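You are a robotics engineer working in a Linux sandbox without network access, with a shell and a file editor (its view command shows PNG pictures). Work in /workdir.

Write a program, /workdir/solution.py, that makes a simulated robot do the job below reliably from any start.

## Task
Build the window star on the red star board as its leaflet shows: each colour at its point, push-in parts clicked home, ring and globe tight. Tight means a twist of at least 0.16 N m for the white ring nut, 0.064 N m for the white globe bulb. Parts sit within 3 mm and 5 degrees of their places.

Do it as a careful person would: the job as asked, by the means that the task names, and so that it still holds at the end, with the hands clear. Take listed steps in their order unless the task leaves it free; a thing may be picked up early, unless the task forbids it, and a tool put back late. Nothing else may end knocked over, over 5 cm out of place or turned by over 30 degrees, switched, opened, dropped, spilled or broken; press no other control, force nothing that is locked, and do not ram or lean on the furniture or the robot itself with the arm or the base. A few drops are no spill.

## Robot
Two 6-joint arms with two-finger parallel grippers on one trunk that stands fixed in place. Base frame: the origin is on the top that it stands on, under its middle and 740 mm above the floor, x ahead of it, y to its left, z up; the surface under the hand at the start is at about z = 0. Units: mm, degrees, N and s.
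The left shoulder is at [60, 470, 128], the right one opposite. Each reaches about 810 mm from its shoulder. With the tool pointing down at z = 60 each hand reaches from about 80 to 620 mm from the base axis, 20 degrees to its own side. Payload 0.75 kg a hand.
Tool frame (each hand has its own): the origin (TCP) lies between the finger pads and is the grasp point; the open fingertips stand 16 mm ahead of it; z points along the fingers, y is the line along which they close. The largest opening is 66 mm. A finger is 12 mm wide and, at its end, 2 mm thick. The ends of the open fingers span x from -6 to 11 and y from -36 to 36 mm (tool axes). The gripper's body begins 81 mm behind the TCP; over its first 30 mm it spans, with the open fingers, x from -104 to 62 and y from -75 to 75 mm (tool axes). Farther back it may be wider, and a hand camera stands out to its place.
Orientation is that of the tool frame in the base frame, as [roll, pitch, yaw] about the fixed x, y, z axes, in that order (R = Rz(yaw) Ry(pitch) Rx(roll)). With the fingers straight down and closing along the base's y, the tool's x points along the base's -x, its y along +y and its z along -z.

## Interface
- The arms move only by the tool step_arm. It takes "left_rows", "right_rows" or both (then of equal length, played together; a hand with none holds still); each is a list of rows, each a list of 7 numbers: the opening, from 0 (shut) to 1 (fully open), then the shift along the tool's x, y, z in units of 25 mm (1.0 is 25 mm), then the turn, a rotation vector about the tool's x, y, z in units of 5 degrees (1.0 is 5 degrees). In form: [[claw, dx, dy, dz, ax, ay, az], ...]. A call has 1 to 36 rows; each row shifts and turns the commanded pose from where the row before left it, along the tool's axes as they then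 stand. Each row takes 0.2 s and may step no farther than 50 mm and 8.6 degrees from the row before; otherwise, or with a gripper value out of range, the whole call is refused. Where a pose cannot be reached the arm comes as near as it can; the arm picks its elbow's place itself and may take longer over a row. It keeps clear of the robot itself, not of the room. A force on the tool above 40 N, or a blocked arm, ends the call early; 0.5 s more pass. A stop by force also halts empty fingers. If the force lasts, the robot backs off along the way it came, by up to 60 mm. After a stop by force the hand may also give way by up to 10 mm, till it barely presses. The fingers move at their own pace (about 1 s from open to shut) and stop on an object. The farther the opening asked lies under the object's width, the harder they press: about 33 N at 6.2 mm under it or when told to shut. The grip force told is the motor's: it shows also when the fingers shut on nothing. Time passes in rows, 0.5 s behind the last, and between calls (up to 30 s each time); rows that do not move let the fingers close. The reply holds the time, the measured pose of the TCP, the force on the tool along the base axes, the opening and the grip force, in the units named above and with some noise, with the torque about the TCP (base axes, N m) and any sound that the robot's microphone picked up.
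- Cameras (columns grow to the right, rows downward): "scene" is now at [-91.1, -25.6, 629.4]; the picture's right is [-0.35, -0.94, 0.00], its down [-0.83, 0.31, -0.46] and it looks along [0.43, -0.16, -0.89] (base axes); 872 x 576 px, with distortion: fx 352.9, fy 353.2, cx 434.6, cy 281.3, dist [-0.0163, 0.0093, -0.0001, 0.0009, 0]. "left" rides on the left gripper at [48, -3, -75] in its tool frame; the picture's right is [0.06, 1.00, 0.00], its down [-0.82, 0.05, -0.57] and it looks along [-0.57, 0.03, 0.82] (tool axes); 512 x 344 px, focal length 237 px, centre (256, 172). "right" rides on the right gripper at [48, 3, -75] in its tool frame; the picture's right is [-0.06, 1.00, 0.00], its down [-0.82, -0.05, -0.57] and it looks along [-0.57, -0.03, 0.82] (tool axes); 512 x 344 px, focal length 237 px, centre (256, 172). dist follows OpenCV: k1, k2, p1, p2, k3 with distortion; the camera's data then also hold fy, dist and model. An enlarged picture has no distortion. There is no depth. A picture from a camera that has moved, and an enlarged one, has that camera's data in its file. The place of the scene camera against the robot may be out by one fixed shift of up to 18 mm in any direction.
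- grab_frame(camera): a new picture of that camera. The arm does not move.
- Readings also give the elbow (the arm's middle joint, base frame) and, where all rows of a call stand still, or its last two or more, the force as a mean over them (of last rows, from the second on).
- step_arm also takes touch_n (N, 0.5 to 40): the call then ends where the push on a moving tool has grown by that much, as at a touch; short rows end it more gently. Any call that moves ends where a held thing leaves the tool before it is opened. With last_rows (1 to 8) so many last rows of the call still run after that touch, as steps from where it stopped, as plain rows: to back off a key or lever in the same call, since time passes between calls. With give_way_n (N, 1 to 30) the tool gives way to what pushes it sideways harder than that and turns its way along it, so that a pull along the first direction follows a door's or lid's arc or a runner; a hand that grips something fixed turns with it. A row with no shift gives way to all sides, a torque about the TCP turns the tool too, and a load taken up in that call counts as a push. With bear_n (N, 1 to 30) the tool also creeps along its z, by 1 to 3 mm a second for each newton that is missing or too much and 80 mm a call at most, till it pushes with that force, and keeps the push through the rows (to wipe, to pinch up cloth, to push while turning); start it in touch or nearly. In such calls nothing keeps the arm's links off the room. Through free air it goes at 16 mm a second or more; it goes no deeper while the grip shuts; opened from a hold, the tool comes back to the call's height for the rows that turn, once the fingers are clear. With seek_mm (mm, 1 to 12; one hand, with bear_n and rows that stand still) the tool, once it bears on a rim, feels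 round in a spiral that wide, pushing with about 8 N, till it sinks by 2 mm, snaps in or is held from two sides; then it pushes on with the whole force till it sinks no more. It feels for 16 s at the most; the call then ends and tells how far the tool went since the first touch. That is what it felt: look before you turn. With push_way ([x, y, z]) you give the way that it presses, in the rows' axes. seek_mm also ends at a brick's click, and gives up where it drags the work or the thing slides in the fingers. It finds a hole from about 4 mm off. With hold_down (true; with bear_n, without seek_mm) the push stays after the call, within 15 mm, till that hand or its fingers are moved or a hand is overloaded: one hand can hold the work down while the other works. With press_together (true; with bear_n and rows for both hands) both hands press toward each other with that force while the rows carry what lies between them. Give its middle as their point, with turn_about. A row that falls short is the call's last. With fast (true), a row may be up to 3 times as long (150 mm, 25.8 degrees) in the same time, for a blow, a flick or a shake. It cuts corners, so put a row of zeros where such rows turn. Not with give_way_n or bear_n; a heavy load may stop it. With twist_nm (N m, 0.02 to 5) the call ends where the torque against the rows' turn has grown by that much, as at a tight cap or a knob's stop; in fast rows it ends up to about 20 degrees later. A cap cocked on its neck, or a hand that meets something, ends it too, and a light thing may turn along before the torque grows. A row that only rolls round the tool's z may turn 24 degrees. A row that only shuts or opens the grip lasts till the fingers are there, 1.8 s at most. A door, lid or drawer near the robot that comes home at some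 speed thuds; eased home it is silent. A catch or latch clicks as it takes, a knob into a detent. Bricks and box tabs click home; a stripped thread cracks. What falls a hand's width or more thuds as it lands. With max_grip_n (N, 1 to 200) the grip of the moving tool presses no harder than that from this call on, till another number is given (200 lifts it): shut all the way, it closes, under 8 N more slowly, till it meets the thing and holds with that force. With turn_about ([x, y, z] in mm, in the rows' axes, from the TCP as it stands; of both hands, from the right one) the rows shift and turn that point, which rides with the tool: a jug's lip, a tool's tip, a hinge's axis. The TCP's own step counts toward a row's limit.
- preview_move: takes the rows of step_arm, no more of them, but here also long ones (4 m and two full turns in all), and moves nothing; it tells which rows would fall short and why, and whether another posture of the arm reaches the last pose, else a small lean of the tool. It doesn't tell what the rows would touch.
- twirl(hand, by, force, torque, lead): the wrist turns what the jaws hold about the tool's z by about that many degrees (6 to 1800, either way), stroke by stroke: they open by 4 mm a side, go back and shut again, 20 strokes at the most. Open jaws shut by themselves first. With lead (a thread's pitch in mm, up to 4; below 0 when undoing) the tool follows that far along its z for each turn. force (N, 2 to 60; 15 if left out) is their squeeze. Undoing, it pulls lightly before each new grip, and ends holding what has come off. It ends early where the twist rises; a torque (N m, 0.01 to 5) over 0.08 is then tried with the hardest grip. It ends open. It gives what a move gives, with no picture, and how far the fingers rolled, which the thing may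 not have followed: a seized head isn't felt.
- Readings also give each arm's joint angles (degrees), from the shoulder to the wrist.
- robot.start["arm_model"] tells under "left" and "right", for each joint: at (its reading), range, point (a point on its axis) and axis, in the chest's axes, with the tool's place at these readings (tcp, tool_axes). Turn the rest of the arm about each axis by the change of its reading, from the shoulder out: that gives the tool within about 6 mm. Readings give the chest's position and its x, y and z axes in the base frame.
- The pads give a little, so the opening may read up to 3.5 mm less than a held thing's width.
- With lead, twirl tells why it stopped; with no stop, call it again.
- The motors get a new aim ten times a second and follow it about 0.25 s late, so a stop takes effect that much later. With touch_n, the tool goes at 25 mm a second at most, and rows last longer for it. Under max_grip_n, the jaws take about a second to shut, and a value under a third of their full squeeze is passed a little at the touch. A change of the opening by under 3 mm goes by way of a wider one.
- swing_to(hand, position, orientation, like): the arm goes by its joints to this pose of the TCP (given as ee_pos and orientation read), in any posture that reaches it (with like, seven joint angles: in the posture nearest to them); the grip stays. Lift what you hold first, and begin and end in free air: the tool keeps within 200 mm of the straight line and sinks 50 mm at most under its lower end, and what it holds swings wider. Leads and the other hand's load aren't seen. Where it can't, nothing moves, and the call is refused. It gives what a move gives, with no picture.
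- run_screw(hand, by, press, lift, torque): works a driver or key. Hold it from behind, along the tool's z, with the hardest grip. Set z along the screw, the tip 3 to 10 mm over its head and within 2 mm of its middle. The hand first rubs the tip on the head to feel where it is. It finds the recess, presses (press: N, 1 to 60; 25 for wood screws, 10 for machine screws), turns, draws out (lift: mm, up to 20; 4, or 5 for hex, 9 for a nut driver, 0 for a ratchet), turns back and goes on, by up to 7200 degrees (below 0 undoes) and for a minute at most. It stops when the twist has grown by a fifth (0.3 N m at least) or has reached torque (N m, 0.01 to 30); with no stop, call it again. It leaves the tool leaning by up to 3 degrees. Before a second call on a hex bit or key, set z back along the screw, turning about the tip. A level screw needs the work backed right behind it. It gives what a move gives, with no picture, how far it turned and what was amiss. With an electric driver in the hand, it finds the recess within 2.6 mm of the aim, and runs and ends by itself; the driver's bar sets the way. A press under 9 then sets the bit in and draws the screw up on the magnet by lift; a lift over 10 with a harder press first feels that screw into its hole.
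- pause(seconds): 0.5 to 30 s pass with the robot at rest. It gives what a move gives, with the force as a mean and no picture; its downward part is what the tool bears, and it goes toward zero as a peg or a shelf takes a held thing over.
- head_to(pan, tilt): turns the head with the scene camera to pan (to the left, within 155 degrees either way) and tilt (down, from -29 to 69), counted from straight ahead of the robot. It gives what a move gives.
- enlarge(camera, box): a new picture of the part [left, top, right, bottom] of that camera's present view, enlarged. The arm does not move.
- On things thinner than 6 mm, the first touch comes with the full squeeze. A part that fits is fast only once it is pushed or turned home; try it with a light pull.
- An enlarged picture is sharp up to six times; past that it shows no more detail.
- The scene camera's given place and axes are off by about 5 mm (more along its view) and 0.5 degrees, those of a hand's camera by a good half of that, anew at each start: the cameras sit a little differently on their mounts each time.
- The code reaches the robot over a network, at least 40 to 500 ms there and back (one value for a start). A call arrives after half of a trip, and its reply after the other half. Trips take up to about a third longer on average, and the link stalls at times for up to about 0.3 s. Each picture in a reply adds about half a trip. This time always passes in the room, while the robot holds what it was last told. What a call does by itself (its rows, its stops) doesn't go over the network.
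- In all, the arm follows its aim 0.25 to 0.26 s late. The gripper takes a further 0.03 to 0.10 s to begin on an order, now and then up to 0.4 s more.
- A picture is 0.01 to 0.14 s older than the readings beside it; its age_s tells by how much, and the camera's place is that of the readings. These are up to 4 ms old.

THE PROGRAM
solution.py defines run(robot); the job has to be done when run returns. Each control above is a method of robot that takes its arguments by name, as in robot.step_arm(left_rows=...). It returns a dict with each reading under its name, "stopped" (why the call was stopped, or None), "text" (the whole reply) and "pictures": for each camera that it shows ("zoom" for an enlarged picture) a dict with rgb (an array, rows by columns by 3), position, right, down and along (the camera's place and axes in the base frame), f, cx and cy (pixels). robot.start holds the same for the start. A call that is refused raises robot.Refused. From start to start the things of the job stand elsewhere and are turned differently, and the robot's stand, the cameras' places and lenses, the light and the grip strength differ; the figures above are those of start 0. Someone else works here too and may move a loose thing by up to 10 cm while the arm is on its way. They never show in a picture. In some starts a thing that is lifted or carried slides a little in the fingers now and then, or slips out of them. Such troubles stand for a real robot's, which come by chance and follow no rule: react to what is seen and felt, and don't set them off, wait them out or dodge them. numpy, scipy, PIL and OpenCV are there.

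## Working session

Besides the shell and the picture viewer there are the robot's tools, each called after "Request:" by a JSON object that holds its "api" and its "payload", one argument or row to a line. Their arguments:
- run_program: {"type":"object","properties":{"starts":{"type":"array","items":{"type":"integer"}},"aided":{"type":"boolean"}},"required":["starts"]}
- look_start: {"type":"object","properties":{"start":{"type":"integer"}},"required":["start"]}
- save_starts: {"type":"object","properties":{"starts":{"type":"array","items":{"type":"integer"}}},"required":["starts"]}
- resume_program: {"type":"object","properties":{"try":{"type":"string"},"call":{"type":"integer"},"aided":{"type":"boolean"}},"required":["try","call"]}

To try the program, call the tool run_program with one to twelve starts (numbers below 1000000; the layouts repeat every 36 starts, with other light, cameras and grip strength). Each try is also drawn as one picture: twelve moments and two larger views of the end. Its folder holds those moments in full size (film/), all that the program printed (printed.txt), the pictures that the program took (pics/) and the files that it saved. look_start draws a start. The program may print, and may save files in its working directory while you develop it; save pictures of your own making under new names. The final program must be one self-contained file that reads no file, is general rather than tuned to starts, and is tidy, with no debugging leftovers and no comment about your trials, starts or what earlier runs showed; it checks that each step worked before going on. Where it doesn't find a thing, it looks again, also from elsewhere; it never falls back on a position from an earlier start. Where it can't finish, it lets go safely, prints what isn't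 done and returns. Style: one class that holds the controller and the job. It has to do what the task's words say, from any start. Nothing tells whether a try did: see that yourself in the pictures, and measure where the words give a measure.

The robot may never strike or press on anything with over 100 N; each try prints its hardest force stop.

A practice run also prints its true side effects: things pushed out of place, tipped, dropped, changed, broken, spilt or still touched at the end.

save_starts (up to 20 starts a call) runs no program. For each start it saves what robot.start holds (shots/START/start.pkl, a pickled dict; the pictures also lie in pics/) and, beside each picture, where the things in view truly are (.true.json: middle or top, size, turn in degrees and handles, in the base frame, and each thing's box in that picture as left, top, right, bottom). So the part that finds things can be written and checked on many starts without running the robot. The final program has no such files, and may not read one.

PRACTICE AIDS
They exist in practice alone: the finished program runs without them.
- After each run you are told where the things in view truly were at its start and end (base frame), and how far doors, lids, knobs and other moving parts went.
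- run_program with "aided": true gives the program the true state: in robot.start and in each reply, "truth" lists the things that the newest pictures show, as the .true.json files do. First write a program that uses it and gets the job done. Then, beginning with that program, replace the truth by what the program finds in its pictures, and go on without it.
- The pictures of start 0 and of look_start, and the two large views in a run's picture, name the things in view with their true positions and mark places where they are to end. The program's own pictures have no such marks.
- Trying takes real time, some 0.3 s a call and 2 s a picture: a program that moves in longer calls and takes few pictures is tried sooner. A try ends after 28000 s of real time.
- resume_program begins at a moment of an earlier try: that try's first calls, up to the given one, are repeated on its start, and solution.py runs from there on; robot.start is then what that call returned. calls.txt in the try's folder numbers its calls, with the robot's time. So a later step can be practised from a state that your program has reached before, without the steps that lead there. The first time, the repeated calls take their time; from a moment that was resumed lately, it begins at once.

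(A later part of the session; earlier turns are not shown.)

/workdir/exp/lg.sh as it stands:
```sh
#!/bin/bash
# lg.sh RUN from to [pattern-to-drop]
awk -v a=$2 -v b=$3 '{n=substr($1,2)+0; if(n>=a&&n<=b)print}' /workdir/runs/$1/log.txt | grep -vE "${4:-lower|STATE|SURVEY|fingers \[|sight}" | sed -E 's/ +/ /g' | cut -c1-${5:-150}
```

Request:
{"api": "run_program", "payload": {
  "starts": [132,133,134,135,136,137,138,139,140,141,142,143]
}}

```text
start 132: the program ran to its end; ended at 1206 s after 863 calls; force stops 0; side effects: none; picture: runs/038_start132/film.png
truly, at the start (base frame, mm): gold star middle [404.0, 210.0, 19.0], turned -90.0 degrees; silver reflector cup middle [207.0, -279.0, 7.0], turned -152.0 degrees; silver reflector cup middle [217.0, -427.0, 7.0], turned -34.0 degrees; silver reflector cup middle [422.0, -564.0, 7.0], turned 18.0 degrees; silver reflector cup middle [443.0, -470.0, 18.0], turned 178.0 degrees; silver reflector cup middle [201.0, -139.0, 7.0], turned 10.0 degrees; glass fuse middle [221.0, 82.0, 3.0], turned 112.0 degrees; white lamp holder middle [337.0, -362.0, 36.0], turned 150.0 degrees; white ring nut middle [286.0, -591.0, 6.0], turned 65.0 degrees; white globe bulb middle [198.0, -502.0, 30.0], turned 79.0 degrees; green lamp sleeve middle [188.0, -10.0, 20.0], turned -99.0 degrees; yellow push-in bulb middle [486.0, -554.0, 27.0], turned -152.0 degrees; green lamp sleeve middle [320.0, -486.0, 31.0], turned 42.0 degrees; red push-in bulb middle [447.0, -310.0, 38.0], turned 160.0 degrees; green lamp sleeve middle [180.0, -348.0, 20.0], turned 121.0 degrees; blue push-in bulb middle [403.0, -358.0, 38.0], turned 167.0 degrees
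truly, at the end (base frame, mm): gold star middle [377.0, -96.0, 45.0], turned -163.0 degrees; silver reflector cup middle [397.0, -17.0, 48.0], turned -128.0 degrees; silver reflector cup middle [394.0, -153.0, 48.0], turned 62.0 degrees; silver reflector cup middle [314.0, -126.0, 48.0], turned -77.0 degrees; silver reflector cup middle [316.0, -42.0, 48.0], turned -50.0 degrees; silver reflector cup middle [446.0, -86.0, 48.0], turned 117.0 degrees; white lamp holder middle [373.0, -85.0, 48.0], turned 172.0 degrees; white ring nut middle [373.0, -85.0, 59.0], turned 131.0 degrees; white globe bulb middle [373.0, -85.0, 87.0], turned 115.0 degrees; green lamp sleeve middle [396.0, -17.0, 43.0], turned -125.0 degrees; yellow push-in bulb middle [445.0, -86.0, 78.0], turned -92.0 degrees; green lamp sleeve middle [394.0, -154.0, 43.0], turned 75.0 degrees; red push-in bulb middle [396.0, -17.0, 78.0], turned -164.0 degrees; green lamp sleeve middle [314.0, -126.0, 43.0], turned 119.0 degrees; blue push-in bulb middle [316.0, -42.0, 78.0], turned -122.0 degrees; green lamp sleeve middle [445.0, -86.0, 43.0], turned 175.0 degrees

start 133: the program ran to its end; ended at 1325 s after 905 calls; force stops 0; side effects: none; picture: runs/038_start133/film.png
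truly, at the start (base frame, mm): gold star middle [404.0, 210.0, 19.0], turned -90.0 degrees; silver reflector cup middle [224.0, 19.0, 13.0], turned -56.0 degrees; silver reflector cup middle [196.0, -96.0, 7.0], turned 4.0 degrees; silver reflector cup middle [259.0, -248.0, 18.0], turned 170.0 degrees; silver reflector cup middle [441.0, -468.0, 18.0], turned 46.0 degrees; silver reflector cup middle [324.0, -240.0, 18.0], turned -166.0 degrees; glass fuse middle [195.0, 124.0, 3.0], turned -140.0 degrees; white lamp holder middle [340.0, -400.0, 36.0], turned 21.0 degrees; white ring nut middle [317.0, -557.0, 11.0], turned -75.0 degrees; white globe bulb middle [418.0, -541.0, 30.0], turned 56.0 degrees; green lamp sleeve middle [240.0, -165.0, 31.0], turned -151.0 degrees; yellow push-in bulb middle [219.0, -344.0, 27.0], turned -107.0 degrees; green lamp sleeve middle [270.0, -396.0, 31.0], turned -138.0 degrees; red push-in bulb middle [242.0, -115.0, 38.0], turned -1.0 degrees; green lamp sleeve middle [347.0, -308.0, 31.0], turned -171.0 degrees; blue push-in bulb middle [215.0, -541.0, 27.0], turned -12.0 degrees
truly, at the end (base frame, mm): gold star middle [376.0, -97.0, 45.0], turned -163.0 degrees; silver reflector cup middle [394.0, -153.0, 48.0], turned -133.0 degrees; silver reflector cup middle [397.0, -17.0, 48.0], turned 74.0 degrees; silver reflector cup middle [316.0, -42.0, 48.0], turned -95.0 degrees; silver reflector cup middle [314.0, -126.0, 48.0], turned 58.0 degrees; silver reflector cup middle [445.0, -86.0, 48.0], turned 157.0 degrees; white lamp holder middle [373.0, -85.0, 48.0], turned 53.0 degrees; white ring nut middle [373.0, -85.0, 59.0], turned -53.0 degrees; white globe bulb middle [373.0, -85.0, 87.0], turned -43.0 degrees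; green lamp sleeve middle [445.0, -86.0, 43.0], turned -177.0 degrees; yellow push-in bulb middle [445.0, -86.0, 78.0], turned -119.0 degrees; green lamp sleeve middle [314.0, -126.0, 43.0], turned -115.0 degrees; red push-in bulb middle [396.0, -17.0, 78.0], turned -15.0 degrees; green lamp sleeve middle [396.0, -17.0, 43.0], turned -148.0 degrees; blue push-in bulb middle [315.0, -42.0, 78.0], turned -80.0 degrees; green lamp sleeve middle [394.0, -154.0, 43.0], turned 6.0 degrees

start 134: the program ran to its end; ended at 1122 s after 872 calls; force stops 0; side effects: none; picture: runs/038_start134/film.png
truly, at the start (base frame, mm): gold star middle [367.0, 245.0, 19.0], turned -2.0 degrees; silver reflector cup middle [435.0, -428.0, 18.0], turned 45.0 degrees; silver reflector cup middle [176.0, -382.0, 7.0], turned 102.0 degrees; silver reflector cup middle [212.0, -443.0, 7.0], turned -151.0 degrees; silver reflector cup middle [347.0, -485.0, 18.0], turned -31.0 degrees; silver reflector cup middle [332.0, -315.0, 18.0], turned -111.0 degrees; glass fuse middle [490.0, 102.0, 14.0], turned -138.0 degrees; white lamp holder middle [248.0, -500.0, 36.0], turned 6.0 degrees; white ring nut middle [417.0, -290.0, 17.0], turned 7.0 degrees; white globe bulb middle [283.0, -239.0, 41.0], turned -88.0 degrees; green lamp sleeve middle [245.0, -550.0, 20.0], turned -32.0 degrees; yellow push-in bulb middle [457.0, -526.0, 38.0], turned 162.0 degrees; green lamp sleeve middle [342.0, -373.0, 31.0], turned -6.0 degrees; red push-in bulb middle [174.0, -199.0, 27.0], turned 75.0 degrees; green lamp sleeve middle [206.0, -363.0, 10.0], turned -92.0 degrees; blue push-in bulb middle [518.0, -520.0, 38.0], turned -64.0 degrees
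truly, at the end (base frame, mm): gold star middle [377.0, -97.0, 45.0], turned -163.0 degrees; silver reflector cup middle [396.0, -17.0, 48.0], turned 94.0 degrees; silver reflector cup middle [395.0, -154.0, 48.0], turned -174.0 degrees; silver reflector cup middle [316.0, -41.0, 48.0], turned 161.0 degrees; silver reflector cup middle [314.0, -126.0, 48.0], turned 4.0 degrees; silver reflector cup middle [445.0, -86.0, 48.0], turned -148.0 degrees; white lamp holder middle [373.0, -85.0, 48.0], turned 51.0 degrees; white ring nut middle [373.0, -85.0, 59.0], turned 0.0 degrees; white globe bulb middle [373.0, -85.0, 87.0], turned 127.0 degrees; green lamp sleeve middle [315.0, -42.0, 43.0], turned 27.0 degrees; yellow push-in bulb middle [445.0, -86.0, 78.0], turned -175.0 degrees; green lamp sleeve middle [445.0, -86.0, 43.0], turned 18.0 degrees; red push-in bulb middle [396.0, -17.0, 78.0], turned 62.0 degrees; green lamp sleeve middle [394.0, -154.0, 43.0], turned 153.0 degrees; blue push-in bulb middle [315.0, -42.0, 78.0], turned 9.0 degrees; green lamp sleeve middle [396.0, -17.0, 43.0], turned 40.0 degrees

start 135: the program ran to its end; ended at 1241 s after 901 calls; force stops 0; side effects: none; picture: runs/038_start135/film.png
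truly, at the start (base frame, mm): gold star middle [384.0, 147.0, 19.0], turned -2.0 degrees; silver reflector cup middle [228.0, -142.0, 14.0], turned 113.0 degrees; silver reflector cup middle [188.0, -557.0, 7.0], turned -43.0 degrees; silver reflector cup middle [199.0, -214.0, 7.0], turned 32.0 degrees; silver reflector cup middle [436.0, -551.0, 18.0], turned -179.0 degrees; silver reflector cup middle [240.0, -363.0, 18.0], turned 4.0 degrees; glass fuse middle [186.0, -85.0, 3.0], turned -4.0 degrees; white lamp holder middle [468.0, -618.0, 25.0], turned 14.0 degrees; white ring nut middle [340.0, -428.0, 17.0], turned 80.0 degrees; white globe bulb middle [428.0, -472.0, 41.0], turned 94.0 degrees; green lamp sleeve middle [180.0, -289.0, 20.0], turned 159.0 degrees; yellow push-in bulb middle [272.0, -473.0, 38.0], turned -70.0 degrees; green lamp sleeve middle [191.0, -382.0, 20.0], turned 81.0 degrees; red push-in bulb middle [509.0, -509.0, 38.0], turned 99.0 degrees; green lamp sleeve middle [239.0, -308.0, 31.0], turned -119.0 degrees; blue push-in bulb middle [504.0, -567.0, 38.0], turned -17.0 degrees
truly, at the end (base frame, mm): gold star middle [365.0, -129.0, 45.0], turned 53.0 degrees; silver reflector cup middle [445.0, -136.0, 48.0], turned -70.0 degrees; silver reflector cup middle [395.0, -204.0, 48.0], turned 89.0 degrees; silver reflector cup middle [396.0, -67.0, 48.0], turned 42.0 degrees; silver reflector cup middle [314.0, -176.0, 48.0], turned -108.0 degrees; silver reflector cup middle [316.0, -92.0, 48.0], turned 110.0 degrees; white lamp holder middle [373.0, -135.0, 48.0], turned -2.0 degrees; white ring nut middle [373.0, -135.0, 59.0], turned 98.0 degrees; white globe bulb middle [373.0, -135.0, 87.0], turned -75.0 degrees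; green lamp sleeve middle [315.0, -92.0, 43.0], turned 160.0 degrees; yellow push-in bulb middle [445.0, -136.0, 78.0], turned -33.0 degrees; green lamp sleeve middle [314.0, -177.0, 43.0], turned 92.0 degrees; red push-in bulb middle [396.0, -67.0, 78.0], turned 160.0 degrees; green lamp sleeve middle [396.0, -67.0, 43.0], turned -120.0 degrees; blue push-in bulb middle [315.0, -92.0, 78.0], turned 79.0 degrees; green lamp sleeve middle [394.0, -204.0, 43.0], turned 109.0 degrees

start 136: the program ran to its end; ended at 1036 s after 831 calls; force stops 0; side effects: none; picture: runs/038_start136/film.png
truly, at the start (base frame, mm): gold star middle [404.0, 210.0, 19.0], turned -90.0 degrees; silver reflector cup middle [196.0, 2.0, 7.0], turned -152.0 degrees; silver reflector cup middle [194.0, -481.0, 7.0], turned -4.0 degrees; silver reflector cup middle [174.0, -154.0, 7.0], turned -58.0 degrees; silver reflector cup middle [243.0, -291.0, 18.0], turned -86.0 degrees; silver reflector cup middle [270.0, -459.0, 18.0], turned 121.0 degrees; glass fuse middle [264.0, 180.0, 14.0], turned -156.0 degrees; white lamp holder middle [185.0, -395.0, 25.0], turned 15.0 degrees; white ring nut middle [406.0, -409.0, 17.0], turned 19.0 degrees; white globe bulb middle [459.0, -264.0, 41.0], turned 172.0 degrees; green lamp sleeve middle [244.0, -170.0, 31.0], turned 5.0 degrees; yellow push-in bulb middle [344.0, -251.0, 38.0], turned 63.0 degrees; green lamp sleeve middle [333.0, -418.0, 31.0], turned 84.0 degrees; red push-in bulb middle [202.0, -76.0, 27.0], turned -94.0 degrees; green lamp sleeve middle [418.0, -574.0, 20.0], turned -114.0 degrees; blue push-in bulb middle [388.0, -499.0, 38.0], turned 6.0 degrees
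truly, at the end (base frame, mm): gold star middle [376.0, -75.0, 45.0], turned -20.0 degrees; silver reflector cup middle [445.0, -86.0, 48.0], turned 124.0 degrees; silver reflector cup middle [395.0, -154.0, 48.0], turned 128.0 degrees; silver reflector cup middle [397.0, -16.0, 48.0], turned -58.0 degrees; silver reflector cup middle [316.0, -41.0, 48.0], turned 8.0 degrees; silver reflector cup middle [314.0, -125.0, 48.0], turned 142.0 degrees; white lamp holder middle [373.0, -85.0, 48.0], turned -62.0 degrees; white ring nut middle [373.0, -85.0, 59.0], turned 38.0 degrees; white globe bulb middle [373.0, -85.0, 87.0], turned 0.0 degrees; green lamp sleeve middle [445.0, -86.0, 43.0], turned -20.0 degrees; yellow push-in bulb middle [445.0, -86.0, 78.0], turned 62.0 degrees; green lamp sleeve middle [397.0, -17.0, 43.0], turned 83.0 degrees; red push-in bulb middle [397.0, -17.0, 78.0], turned -106.0 degrees; green lamp sleeve middle [394.0, -154.0, 43.0], turned -142.0 degrees; blue push-in bulb middle [316.0, -41.0, 78.0], turned 42.0 degrees; green lamp sleeve middle [316.0, -41.0, 43.0], turned 130.0 degrees

start 137: the program ran to its end; ended at 1398 s after 901 calls; force stops 0; side effects: none; picture: runs/038_start137/film.png
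truly, at the start (base frame, mm): gold star middle [415.0, 243.0, 19.0], turned -88.0 degrees; silver reflector cup middle [335.0, -259.0, 18.0], turned -90.0 degrees; silver reflector cup middle [197.0, -286.0, 7.0], turned 8.0 degrees; silver reflector cup middle [399.0, -399.0, 18.0], turned 179.0 degrees; silver reflector cup middle [354.0, -483.0, 18.0], turned 46.0 degrees; silver reflector cup middle [198.0, -25.0, 7.0], turned 102.0 degrees; glass fuse middle [509.0, 63.0, 14.0], turned 112.0 degrees; white lamp holder middle [207.0, -523.0, 25.0], turned 30.0 degrees; white ring nut middle [434.0, -332.0, 17.0], turned -76.0 degrees; white globe bulb middle [332.0, -335.0, 41.0], turned 106.0 degrees; green lamp sleeve middle [226.0, -357.0, 20.0], turned -177.0 degrees; yellow push-in bulb middle [456.0, -574.0, 27.0], turned 96.0 degrees; green lamp sleeve middle [455.0, -423.0, 31.0], turned -178.0 degrees; red push-in bulb middle [252.0, -293.0, 38.0], turned -157.0 degrees; green lamp sleeve middle [199.0, -231.0, 20.0], turned -34.0 degrees; blue push-in bulb middle [299.0, -528.0, 38.0], turned -140.0 degrees
truly, at the end (base frame, mm): gold star middle [376.0, -96.0, 45.0], turned -164.0 degrees; silver reflector cup middle [444.0, -87.0, 48.0], turned 50.0 degrees; silver reflector cup middle [316.0, -41.0, 48.0], turned 141.0 degrees; silver reflector cup middle [314.0, -127.0, 48.0], turned -156.0 degrees; silver reflector cup middle [393.0, -154.0, 48.0], turned -87.0 degrees; silver reflector cup middle [397.0, -17.0, 48.0], turned 103.0 degrees; white lamp holder middle [373.0, -85.0, 48.0], turned -178.0 degrees; white ring nut middle [373.0, -85.0, 59.0], turned -82.0 degrees; white globe bulb middle [373.0, -85.0, 87.0], turned -14.0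 degrees; green lamp sleeve middle [396.0, -17.0, 43.0], turned -166.0 degrees; yellow push-in bulb middle [445.0, -86.0, 78.0], turned -102.0 degrees; green lamp sleeve middle [315.0, -42.0, 43.0], turned -130.0 degrees; red push-in bulb middle [396.0, -17.0, 78.0], turned -144.0 degrees; green lamp sleeve middle [445.0, -86.0, 43.0], turned -60.0 degrees; blue push-in bulb middle [315.0, -42.0, 78.0], turned -69.0 degrees; green lamp sleeve middle [314.0, -126.0, 43.0], turned 89.0 degrees

start 138: the program ran to its end; ended at 1127 s after 923 calls; force stops 0; side effects: none; picture: runs/038_start138/film.png
truly, at the start (base frame, mm): gold star middle [404.0, 210.0, 19.0], turned -90.0 degrees; silver reflector cup middle [367.0, -460.0, 18.0], turned 130.0 degrees; silver reflector cup middle [232.0, -509.0, 16.0], turned -106.0 degrees; silver reflector cup middle [175.0, -186.0, 7.0], turned -134.0 degrees; silver reflector cup middle [336.0, -392.0, 18.0], turned -75.0 degrees; silver reflector cup middle [245.0, -366.0, 18.0], turned -66.0 degrees; glass fuse middle [314.0, 64.0, 14.0], turned 42.0 degrees; white lamp holder middle [434.0, -400.0, 36.0], turned 93.0 degrees; white ring nut middle [405.0, -327.0, 17.0], turned -90.0 degrees; white globe bulb middle [298.0, -523.0, 41.0], turned 3.0 degrees; green lamp sleeve middle [392.0, -237.0, 31.0], turned -5.0 degrees; yellow push-in bulb middle [322.0, -569.0, 27.0], turned -141.0 degrees; green lamp sleeve middle [221.0, -28.0, 20.0], turned -32.0 degrees; red push-in bulb middle [188.0, -408.0, 27.0], turned -99.0 degrees; green lamp sleeve middle [184.0, -279.0, 20.0], turned -20.0 degrees; blue push-in bulb middle [239.0, -215.0, 38.0], turned -167.0 degrees
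truly, at the end (base frame, mm): gold star middle [377.0, -96.0, 45.0], turned -163.0 degrees; silver reflector cup middle [314.0, -126.0, 48.0], turned 165.0 degrees; silver reflector cup middle [394.0, -153.0, 48.0], turned 168.0 degrees; silver reflector cup middle [446.0, -86.0, 48.0], turned -51.0 degrees; silver reflector cup middle [397.0, -16.0, 48.0], turned -16.0 degrees; silver reflector cup middle [316.0, -41.0, 48.0], turned 53.0 degrees; white lamp holder middle [373.0, -85.0, 48.0], turned 126.0 degrees; white ring nut middle [373.0, -85.0, 59.0], turned -97.0 degrees; white globe bulb middle [373.0, -85.0, 87.0], turned -118.0 degrees; green lamp sleeve middle [445.0, -86.0, 43.0], turned -5.0 degrees; yellow push-in bulb middle [445.0, -86.0, 78.0], turned 3.0 degrees; green lamp sleeve middle [396.0, -17.0, 43.0], turned -47.0 degrees; red push-in bulb middle [396.0, -17.0, 78.0], turned 129.0 degrees; green lamp sleeve middle [394.0, -154.0, 43.0], turned -32.0 degrees; blue push-in bulb middle [315.0, -42.0, 78.0], turned -167.0 degrees; green lamp sleeve middle [315.0, -42.0, 43.0], turned 62.0 degrees

start 139: the program ran to its end; ended at 1839 s after 912 calls; force stops 0; side effects: none; picture: runs/038_start139/film.png
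truly, at the start (base frame, mm): gold star middle [404.0, 210.0, 19.0], turned -90.0 degrees; silver reflector cup middle [267.0, -560.0, 7.0], turned -149.0 degrees; silver reflector cup middle [373.0, -567.0, 7.0], turned -170.0 degrees; silver reflector cup middle [192.0, -313.0, 7.0], turned 163.0 degrees; silver reflector cup middle [367.0, -455.0, 18.0], turned 81.0 degrees; silver reflector cup middle [360.0, -256.0, 18.0], turned 54.0 degrees; glass fuse middle [472.0, 67.0, 14.0], turned -165.0 degrees; white lamp holder middle [325.0, -337.0, 36.0], turned 98.0 degrees; white ring nut middle [490.0, -547.0, 13.0], turned 15.0 degrees; white globe bulb middle [261.0, -297.0, 41.0], turned 13.0 degrees; green lamp sleeve middle [192.0, -95.0, 20.0], turned -45.0 degrees; yellow push-in bulb middle [428.0, -375.0, 38.0], turned -98.0 degrees; green lamp sleeve middle [213.0, -386.0, 20.0], turned -43.0 degrees; red push-in bulb middle [442.0, -280.0, 38.0], turned 109.0 degrees; green lamp sleeve middle [206.0, -174.0, 20.0], turned -77.0 degrees; blue push-in bulb middle [425.0, -338.0, 38.0], turned 63.0 degrees
truly, at the end (base frame, mm): gold star middle [404.0, 210.0, 19.0], turned -90.0 degrees; silver reflector cup middle [178.0, -145.0, 7.0], turned -148.0 degrees; silver reflector cup middle [373.0, -567.0, 7.0], turned -170.0 degrees; silver reflector cup middle [192.0, -313.0, 7.0], turned 163.0 degrees; silver reflector cup middle [324.0, -298.0, 18.0], turned 165.0 degrees; silver reflector cup middle [360.0, -256.0, 18.0], turned 54.0 degrees; glass fuse middle [444.0, 159.0, 14.0], turned -98.0 degrees; white lamp holder middle [325.0, -337.0, 36.0], turned 98.0 degrees; white ring nut middle [181.0, -22.0, 6.0], turned -2.0 degrees; white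 globe bulb middle [418.0, -286.0, 28.0], turned -65.0 degrees; green lamp sleeve middle [192.0, -95.0, 20.0], turned -45.0 degrees; yellow push-in bulb middle [428.0, -375.0, 38.0], turned -98.0 degrees; green lamp sleeve middle [213.0, -386.0, 20.0], turned -43.0 degrees; red push-in bulb middle [442.0, -280.0, 38.0], turned 109.0 degrees; green lamp sleeve middle [206.0, -174.0, 20.0], turned -77.0 degrees; blue push-in bulb middle [425.0, -338.0, 38.0], turned 63.0 degrees
ABORT

start 140: the program ran to its end; ended at 1054 s after 843 calls; force stops 0; side effects: none; picture: runs/038_start140/film.png
truly, at the start (base frame, mm): gold star middle [387.0, 237.0, 19.0], turned 175.0 degrees; silver reflector cup middle [225.0, -89.0, 13.0], turned 7.0 degrees; silver reflector cup middle [381.0, -372.0, 18.0], turned 176.0 degrees; silver reflector cup middle [322.0, -450.0, 18.0], turned -39.0 degrees; silver reflector cup middle [384.0, -270.0, 18.0], turned 147.0 degrees; silver reflector cup middle [201.0, -395.0, 7.0], turned 87.0 degrees; glass fuse middle [181.0, 45.0, 3.0], turned 157.0 degrees; white lamp holder middle [441.0, -352.0, 36.0], turned 139.0 degrees; white ring nut middle [315.0, -246.0, 17.0], turned 20.0 degrees; white globe bulb middle [432.0, -549.0, 30.0], turned -150.0 degrees; green lamp sleeve middle [452.0, -465.0, 31.0], turned 115.0 degrees; yellow push-in bulb middle [229.0, -289.0, 27.0], turned -37.0 degrees; green lamp sleeve middle [218.0, -239.0, 20.0], turned -14.0 degrees; red push-in bulb middle [392.0, -446.0, 38.0], turned 1.0 degrees; green lamp sleeve middle [244.0, -557.0, 20.0], turned 132.0 degrees; blue push-in bulb middle [508.0, -229.0, 38.0], turned 130.0 degrees
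truly, at the end (base frame, mm): gold star middle [376.0, -75.0, 45.0], turned -19.0 degrees; silver reflector cup middle [397.0, -17.0, 48.0], turned -74.0 degrees; silver reflector cup middle [316.0, -42.0, 48.0], turned -52.0 degrees; silver reflector cup middle [394.0, -154.0, 48.0], turned 73.0 degrees; silver reflector cup middle [446.0, -86.0, 48.0], turned 124.0 degrees; silver reflector cup middle [315.0, -126.0, 48.0], turned 87.0 degrees; white lamp holder middle [373.0, -85.0, 48.0], turned 172.0 degrees; white ring nut middle [373.0, -85.0, 59.0], turned 2.0 degrees; white globe bulb middle [373.0, -85.0, 87.0], turned 126.0 degrees; green lamp sleeve middle [396.0, -17.0, 43.0], turned 159.0 degrees; yellow push-in bulb middle [445.0, -86.0, 78.0], turned -49.0 degrees; green lamp sleeve middle [445.0, -86.0, 43.0], turned -74.0 degrees; red push-in bulb middle [396.0, -17.0, 78.0], turned 73.0 degrees; green lamp sleeve middle [394.0, -154.0, 43.0], turned 118.0 degrees; blue push-in bulb middle [315.0, -42.0, 78.0], turned 166.0 degrees; green lamp sleeve middle [315.0, -42.0, 43.0], turned -148.0 degrees

start 141: the program ran to its end; ended at 1305 s after 952 calls; force stops 0; side effects: none; picture: runs/038_start141/film.png
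truly, at the start (base frame, mm): gold star middle [344.0, 204.0, 19.0], turned -108.0 degrees; silver reflector cup middle [177.0, -219.0, 7.0], turned 167.0 degrees; silver reflector cup middle [196.0, -410.0, 7.0], turned 97.0 degrees; silver reflector cup middle [274.0, -361.0, 18.0], turned -88.0 degrees; silver reflector cup middle [178.0, -555.0, 7.0], turned 170.0 degrees; silver reflector cup middle [405.0, -305.0, 18.0], turned -90.0 degrees; glass fuse middle [220.0, -90.0, 3.0], turned 55.0 degrees; white lamp holder middle [367.0, -647.0, 17.0], turned -23.0 degrees; white ring nut middle [404.0, -457.0, 17.0], turned 48.0 degrees; white globe bulb middle [437.0, -537.0, 41.0], turned 138.0 degrees; green lamp sleeve middle [288.0, -411.0, 31.0], turned -5.0 degrees; yellow push-in bulb middle [313.0, -298.0, 38.0], turned -170.0 degrees; green lamp sleeve middle [201.0, -155.0, 20.0], turned 119.0 degrees; red push-in bulb middle [515.0, -502.0, 38.0], turned -146.0 degrees; green lamp sleeve middle [215.0, -300.0, 20.0], turned -141.0 degrees; blue push-in bulb middle [463.0, -277.0, 38.0], turned -91.0 degrees
truly, at the end (base frame, mm): gold star middle [363.0, -142.0, 45.0], turned 124.0 degrees; silver reflector cup middle [397.0, -66.0, 48.0], turned 167.0 degrees; silver reflector cup middle [314.0, -176.0, 48.0], turned 121.0 degrees; silver reflector cup middle [316.0, -92.0, 48.0], turned -147.0 degrees; silver reflector cup middle [394.0, -204.0, 48.0], turned -47.0 degrees; silver reflector cup middle [445.0, -136.0, 48.0], turned -112.0 degrees; white lamp holder middle [373.0, -135.0, 48.0], turned -55.0 degrees; white ring nut middle [373.0, -135.0, 59.0], turned 91.0 degrees; white globe bulb middle [373.0, -135.0, 87.0], turned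 18.0 degrees; green lamp sleeve middle [315.0, -92.0, 43.0], turned 30.0 degrees; yellow push-in bulb middle [445.0, -136.0, 78.0], turned -164.0 degrees; green lamp sleeve middle [445.0, -136.0, 43.0], turned 95.0 degrees; red push-in bulb middle [396.0, -67.0, 78.0], turned -100.0 degrees; green lamp sleeve middle [396.0, -67.0, 43.0], turned -142.0 degrees; blue push-in bulb middle [315.0, -92.0, 78.0], turned -55.0 degrees; green lamp sleeve middle [394.0, -204.0, 43.0], turned 94.0 degrees

start 142: the program ran to its end; ended at 1430 s after 1021 calls; force stops 0; side effects: none; picture: runs/038_start142/film.png
truly, at the start (base frame, mm): gold star middle [339.0, 215.0, 19.0], turned -177.0 degrees; silver reflector cup middle [401.0, -240.0, 18.0], turned 14.0 degrees; silver reflector cup middle [208.0, -280.0, 7.0], turned -15.0 degrees; silver reflector cup middle [428.0, -416.0, 18.0], turned 144.0 degrees; silver reflector cup middle [227.0, -553.0, 7.0], turned 5.0 degrees; silver reflector cup middle [222.0, -401.0, 12.0], turned -110.0 degrees; glass fuse middle [160.0, -44.0, 3.0], turned -147.0 degrees; white lamp holder middle [168.0, -58.0, 17.0], turned -62.0 degrees; white ring nut middle [330.0, -423.0, 17.0], turned 132.0 degrees; white globe bulb middle [395.0, -315.0, 41.0], turned -8.0 degrees; green lamp sleeve middle [175.0, -22.0, 20.0], turned 140.0 degrees; yellow push-in bulb middle [452.0, -347.0, 38.0], turned 159.0 degrees; green lamp sleeve middle [334.0, -498.0, 31.0], turned 88.0 degrees; red push-in bulb middle [193.0, -185.0, 27.0], turned -168.0 degrees; green lamp sleeve middle [461.0, -548.0, 20.0], turned -21.0 degrees; blue push-in bulb middle [281.0, -520.0, 38.0], turned -8.0 degrees
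truly, at the end (base frame, mm): gold star middle [376.0, -74.0, 45.0], turned -19.0 degrees; silver reflector cup middle [445.0, -86.0, 48.0], turned 120.0 degrees; silver reflector cup middle [396.0, -17.0, 48.0], turned -159.0 degrees; silver reflector cup middle [316.0, -41.0, 48.0], turned -61.0 degrees; silver reflector cup middle [314.0, -126.0, 48.0], turned 39.0 degrees; silver reflector cup middle [394.0, -153.0, 48.0], turned 0.0 degrees; white lamp holder middle [373.0, -85.0, 48.0], turned -130.0 degrees; white ring nut middle [373.0, -85.0, 59.0], turned 135.0 degrees; white globe bulb middle [373.0, -85.0, 87.0], turned 144.0 degrees; green lamp sleeve middle [445.0, -86.0, 43.0], turned 83.0 degrees; yellow push-in bulb middle [445.0, -86.0, 78.0], turned -141.0 degrees; green lamp sleeve middle [315.0, -42.0, 43.0], turned 39.0 degrees; red push-in bulb middle [396.0, -17.0, 78.0], turned 178.0 degrees; green lamp sleeve middle [394.0, -154.0, 43.0], turned 13.0 degrees; blue push-in bulb middle [315.0, -42.0, 78.0], turned 63.0 degrees; green lamp sleeve middle [314.0, -126.0, 43.0], turned 4.0 degrees

start 143: the program ran to its end; ended at 1184 s after 825 calls; force stops 0; side effects: none; picture: runs/038_start143/film.png
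truly, at the start (base frame, mm): gold star middle [319.0, 247.0, 19.0], turned 120.0 degrees; silver reflector cup middle [228.0, 15.0, 14.0], turned -137.0 degrees; silver reflector cup middle [371.0, -467.0, 18.0], turned -56.0 degrees; silver reflector cup middle [492.0, -565.0, 7.0], turned -87.0 degrees; silver reflector cup middle [258.0, -548.0, 13.0], turned -178.0 degrees; silver reflector cup middle [405.0, -255.0, 18.0], turned -90.0 degrees; glass fuse middle [176.0, -136.0, 3.0], turned -30.0 degrees; white lamp holder middle [449.0, -443.0, 36.0], turned -162.0 degrees; white ring nut middle [343.0, -311.0, 17.0], turned -15.0 degrees; white globe bulb middle [375.0, -541.0, 30.0], turned -122.0 degrees; green lamp sleeve middle [181.0, -302.0, 20.0], turned 141.0 degrees; yellow push-in bulb middle [187.0, -423.0, 9.0], turned -72.0 degrees; green lamp sleeve middle [514.0, -427.0, 31.0], turned 167.0 degrees; red push-in bulb middle [459.0, -281.0, 38.0], turned 169.0 degrees; green lamp sleeve middle [223.0, -391.0, 20.0], turned 108.0 degrees; blue push-in bulb middle [212.0, -283.0, 9.0], turned -123.0 degrees
truly, at the end (base frame, mm): gold star middle [378.0, -74.0, 45.0], turned -19.0 degrees; silver reflector cup middle [396.0, -16.0, 48.0], turned 111.0 degrees; silver reflector cup middle [394.0, -153.0, 48.0], turned -76.0 degrees; silver reflector cup middle [316.0, -42.0, 48.0], turned -63.0 degrees; silver reflector cup middle [314.0, -126.0, 48.0], turned 127.0 degrees; silver reflector cup middle [445.0, -86.0, 48.0], turned -102.0 degrees; white lamp holder middle [373.0, -85.0, 48.0], turned -129.0 degrees; white ring nut middle [373.0, -85.0, 59.0], turned -32.0 degrees; white globe bulb middle [373.0, -85.0, 87.0], turned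 -99.0 degrees; green lamp sleeve middle [445.0, -86.0, 43.0], turned -30.0 degrees; yellow push-in bulb middle [445.0, -86.0, 78.0], turned 63.0 degrees; green lamp sleeve middle [315.0, -42.0, 43.0], turned -133.0 degrees; red push-in bulb middle [396.0, -17.0, 78.0], turned -155.0 degrees; green lamp sleeve middle [396.0, -17.0, 43.0], turned -73.0 degrees; blue push-in bulb middle [315.0, -42.0, 78.0], turned 44.0 degrees; green lamp sleeve middle [314.0, -126.0, 43.0], turned -125.0 degrees
```

```bash
cd /workdir; python exp/sumlog.py 038 $(seq 132 143); grep -h SEATED runs/038_start*/log.txt | awk '{k=$4; v=$5; if(!(k in m)||v<m[k])m[k]=v; n[k]++} END{for(k in m)print k,n[k],m[k]}'; exp/lg.sh 038_start139 0 200 "lower|STATE|SURVEY|fingers \[|sight|push" 170 | head -50
```

```text
132: @772 globe(13 t0/35/35) p9 p-0 | END 1205s
133: @578 cup(29 t155/33/35 >) @581 cup(2 t20/5/15) p2 | @683 blue(5 t0/25/25) T:whereitwas @692 blue(40 t85/28/24 >) @723 blue(8 t86/31/55) p1! | @817 globe(3 t0/25/25) @819 globe(3 t0/25/25) p0 | END 1325s
134: @244 sleeve(19 t96/14/14 >) @273 sleeve(10 t96/34/62) p1! | @344 nut(0 t0/0/0) p14 p1 | END 1122s
135: END 1240s
136: END 1036s
137: @611 yellow(6 t0/35/35) p-15 again:yellow <snap@667> | END 1398s
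138: @19 fuse(6 t90/0/0) T:outofreach @44 fuse(8 t90/20/20) p1! | @455 cup(2 t0/15/15) p21 p1 | T:tobeseen @660 yellow(12 t0/0/0) p1! | END 1127s
139: @13 fuse(11 t90/20/20) T:whereitwas @34 fuse(13 t90/0/0 >) T:onthepart @57 fuse(13 t90/0/0 >) T:onthepart T:tobeseen @167 orange(16 t0/45/41 >) @207 fuse(5 t90/0/0) T:whereitwas @243 globe(10 t0/35/35 >) @314 fuse(18 t90/0/0 >) T:onthepart @344 fuse(15 t90/0/0 >) T:onthepart @372 fuse(16 t90/20/20) T:onthepart @402 fuse(19 t90/0/0 >) T:onthepart @467 cup(5 t0/0/0 >) T:atthepart @522 cup(5 t0/15/15 >) @604 fuse(22 t90/0/0 >) T:onthepart @636 fuse(17 t90/20/20) T:onthepart T:tobeseen @732 nut(5 t20/5/15 >) T:tobeseen @836 cup(4 t0/0/0 >) ABORT
140: END 1054s
141: @75 purple(27 t0/35/51 >) @100 holder(27 t97/13/12 >) @123 holder(18 t98/14/8 >) @145 holder(11 t98/36/62) p2! | @315 sleeve(23 t96/29/29 >) @340 sleeve(12 t96/34/62) p1! | @568 cup(2 t0/0/0) T:whereitwas @579 cup(2 t0/15/15) p0 | END 1305s
142: T:tobeseen T:tobeseen @129 holder(8 t105/19/8 >) @167 fuse(15 t90/0/0 >) @190 fuse(0 t90/0/0) p2! | @564 cup(2 t0/15/15) p22 p23 p2 | END 1430s
143: @209 sleeve(17 t98/12/14 >) @231 sleeve(12 t96/34/62) p1! | @576 yellow(25 t87/21/16 >) @597 yellow(8 t86/31/55) p1! | @751 globe(3 t0/25/25) @753 globe(3 t0/25/25) p0 | END 1184s
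orange 11 0.56
purple 11 0.72
red 11 0.55
yellow 10 0.69
holder 11 0.76
fuse 11 0.67
blue 11 0.63
sleeve 55 0.45
[7 5s] board [381.47 -74.63 5.55] [-0.02 0.11 -0.48] 0.88
[13 5s] PLAN fuse left 11.37 [483.11 76.73 14.22] tilts 90 20 20 open 22 rest None merit 0.98 0
[23 43s] look fuse [ 2.73 7.4 0. 0.06 -0.01 -40. ] -0.1 
[23 43s] PRINT glass fuse: the part is not where it was.
[23 43s] TROUBLE fuse the part is not where it was 
[34 52s] follow [-0.03 -0.15 0.45 0.02 -0.18 0.03] 0.97 0.69
[34 52s] PLAN fuse left 12.93 [453.52 170.34 14.21] tilts 90 0 0 open 22 rest [186.98 -12.99 3.2 ] merit 0.88 0
[36 71s] look fuse [-1.5 -0.61 -0.47 0.06 -0.01 1.08] 0.79 
[41 78s] HELD UP [ 0.35 0.6 -4.63] 4.05
[44 82s] grip 0.0 [ 0.86 0. 6.85 -0.08 0.14 0.23] 
[44 82s] PRINT glass fuse: the fingers did not close on the part.
[44 82s] TROUBLE fuse the fingers did not close on the part 
[57 90s] follow [ 0.09 -0.16 0.29 0.01 -0.2 0.02] 0.96 0.57
[57 90s] PLAN fuse left 13.11 [453.53 170.23 14.21] tilts 90 0 0 open 22 rest [186.98 -12.99 3.2 ] merit 0.88 0
[59 114s] look fuse [-1.93 -0.28 0.01 0.02 -0. 0.86] 0.85 
[69 128s] grip 0.0 [-1.7 -0. 6.78 -1.54 -0.82 0.04] 
[69 128s] PRINT glass fuse: the fingers did not close on the part.
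[69 128s] TROUBLE fuse the fingers did not close on the part 
[86 135s] follow [ 0. -0.15 0.41 0.02 -0.18 0.03] 0.96 0.65
[88 159s] round fuse [453.53 170.23 25. ] []
[90 167s] round fuse [482.97 104.53 25. ] []
[92 171s] round fuse [484.36 269.52 25. ] []
[94 176s] round fuse [332.98 105.79 25. ] []
[96 181s] round fuse [334.36 270.78 25. ] []
[107 204s] round fuse [481.59 -60.47 25. ] []
[109 212s] round fuse [331.6 -59.21 25. ] []
[112 224s] round fuse [182.98 107.04 25. ] []
[114 227s] round fuse [184.37 272.04 25. ] []
[117 234s] round fuse [181.6 -57.95 25. ] []
[119 238s] round fuse [ 480.21 -225.46 25. ] []
[121 243s] round fuse [ 330.21 -224.2 25. ] []
[123 247s] round fuse [ 180.22 -222.94 25. ] []
[125 252s] round fuse [ 478.82 -390.46 25. ] []
[127 257s] round fuse [ 328.83 -389.2 25. ] []
[129 263s] round fuse [ 178.83 -387.94 25. ] []
[131 268s] round fuse [ 477.44 -555.45 25. ] []
[133 274s] round fuse [ 327.44 -554.19 25. ] [(np.float64(0.69), array([ 242.59, -515.01, 11.41]), '')]
[135 279s] round fuse [ 177.45 -552.93 25. ] []
[135 279s] PRINT glass fuse: the part is nowhere to be seen.
[135 279s] TROUBLE fuse the part is nowhere to be seen 
[149 283s] follow [ 0.03 -0.16 0.37 0.02 -0.19 0.02] 0.97 0.62
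[150 283s] stray yellow [ 435.11 -365.84 38. ] 4.38
[151 283s] stray orange [ 287.46 -486.57 38. ] 85.51
[152 283s] stray purple [ 268.27 -371.07 38. ] 9.18
[153 283s] stray blue [ 432.31 -328.66 38. ] 0.64
[154 283s] stray holder [ 331.95 -326.84 36. ] 2.7
[155 283s] stray sleeve [200.57 -83.44 20. ] 10.51
[156 283s] stray red [ 449.98 -270.83 38. ] 6.47
[157 283s] stray sleeve [ 203.43 -225.58 20. ] 0.78
[158 283s] stray cup [ 199.08 -301.78 7. ] 0.0
```

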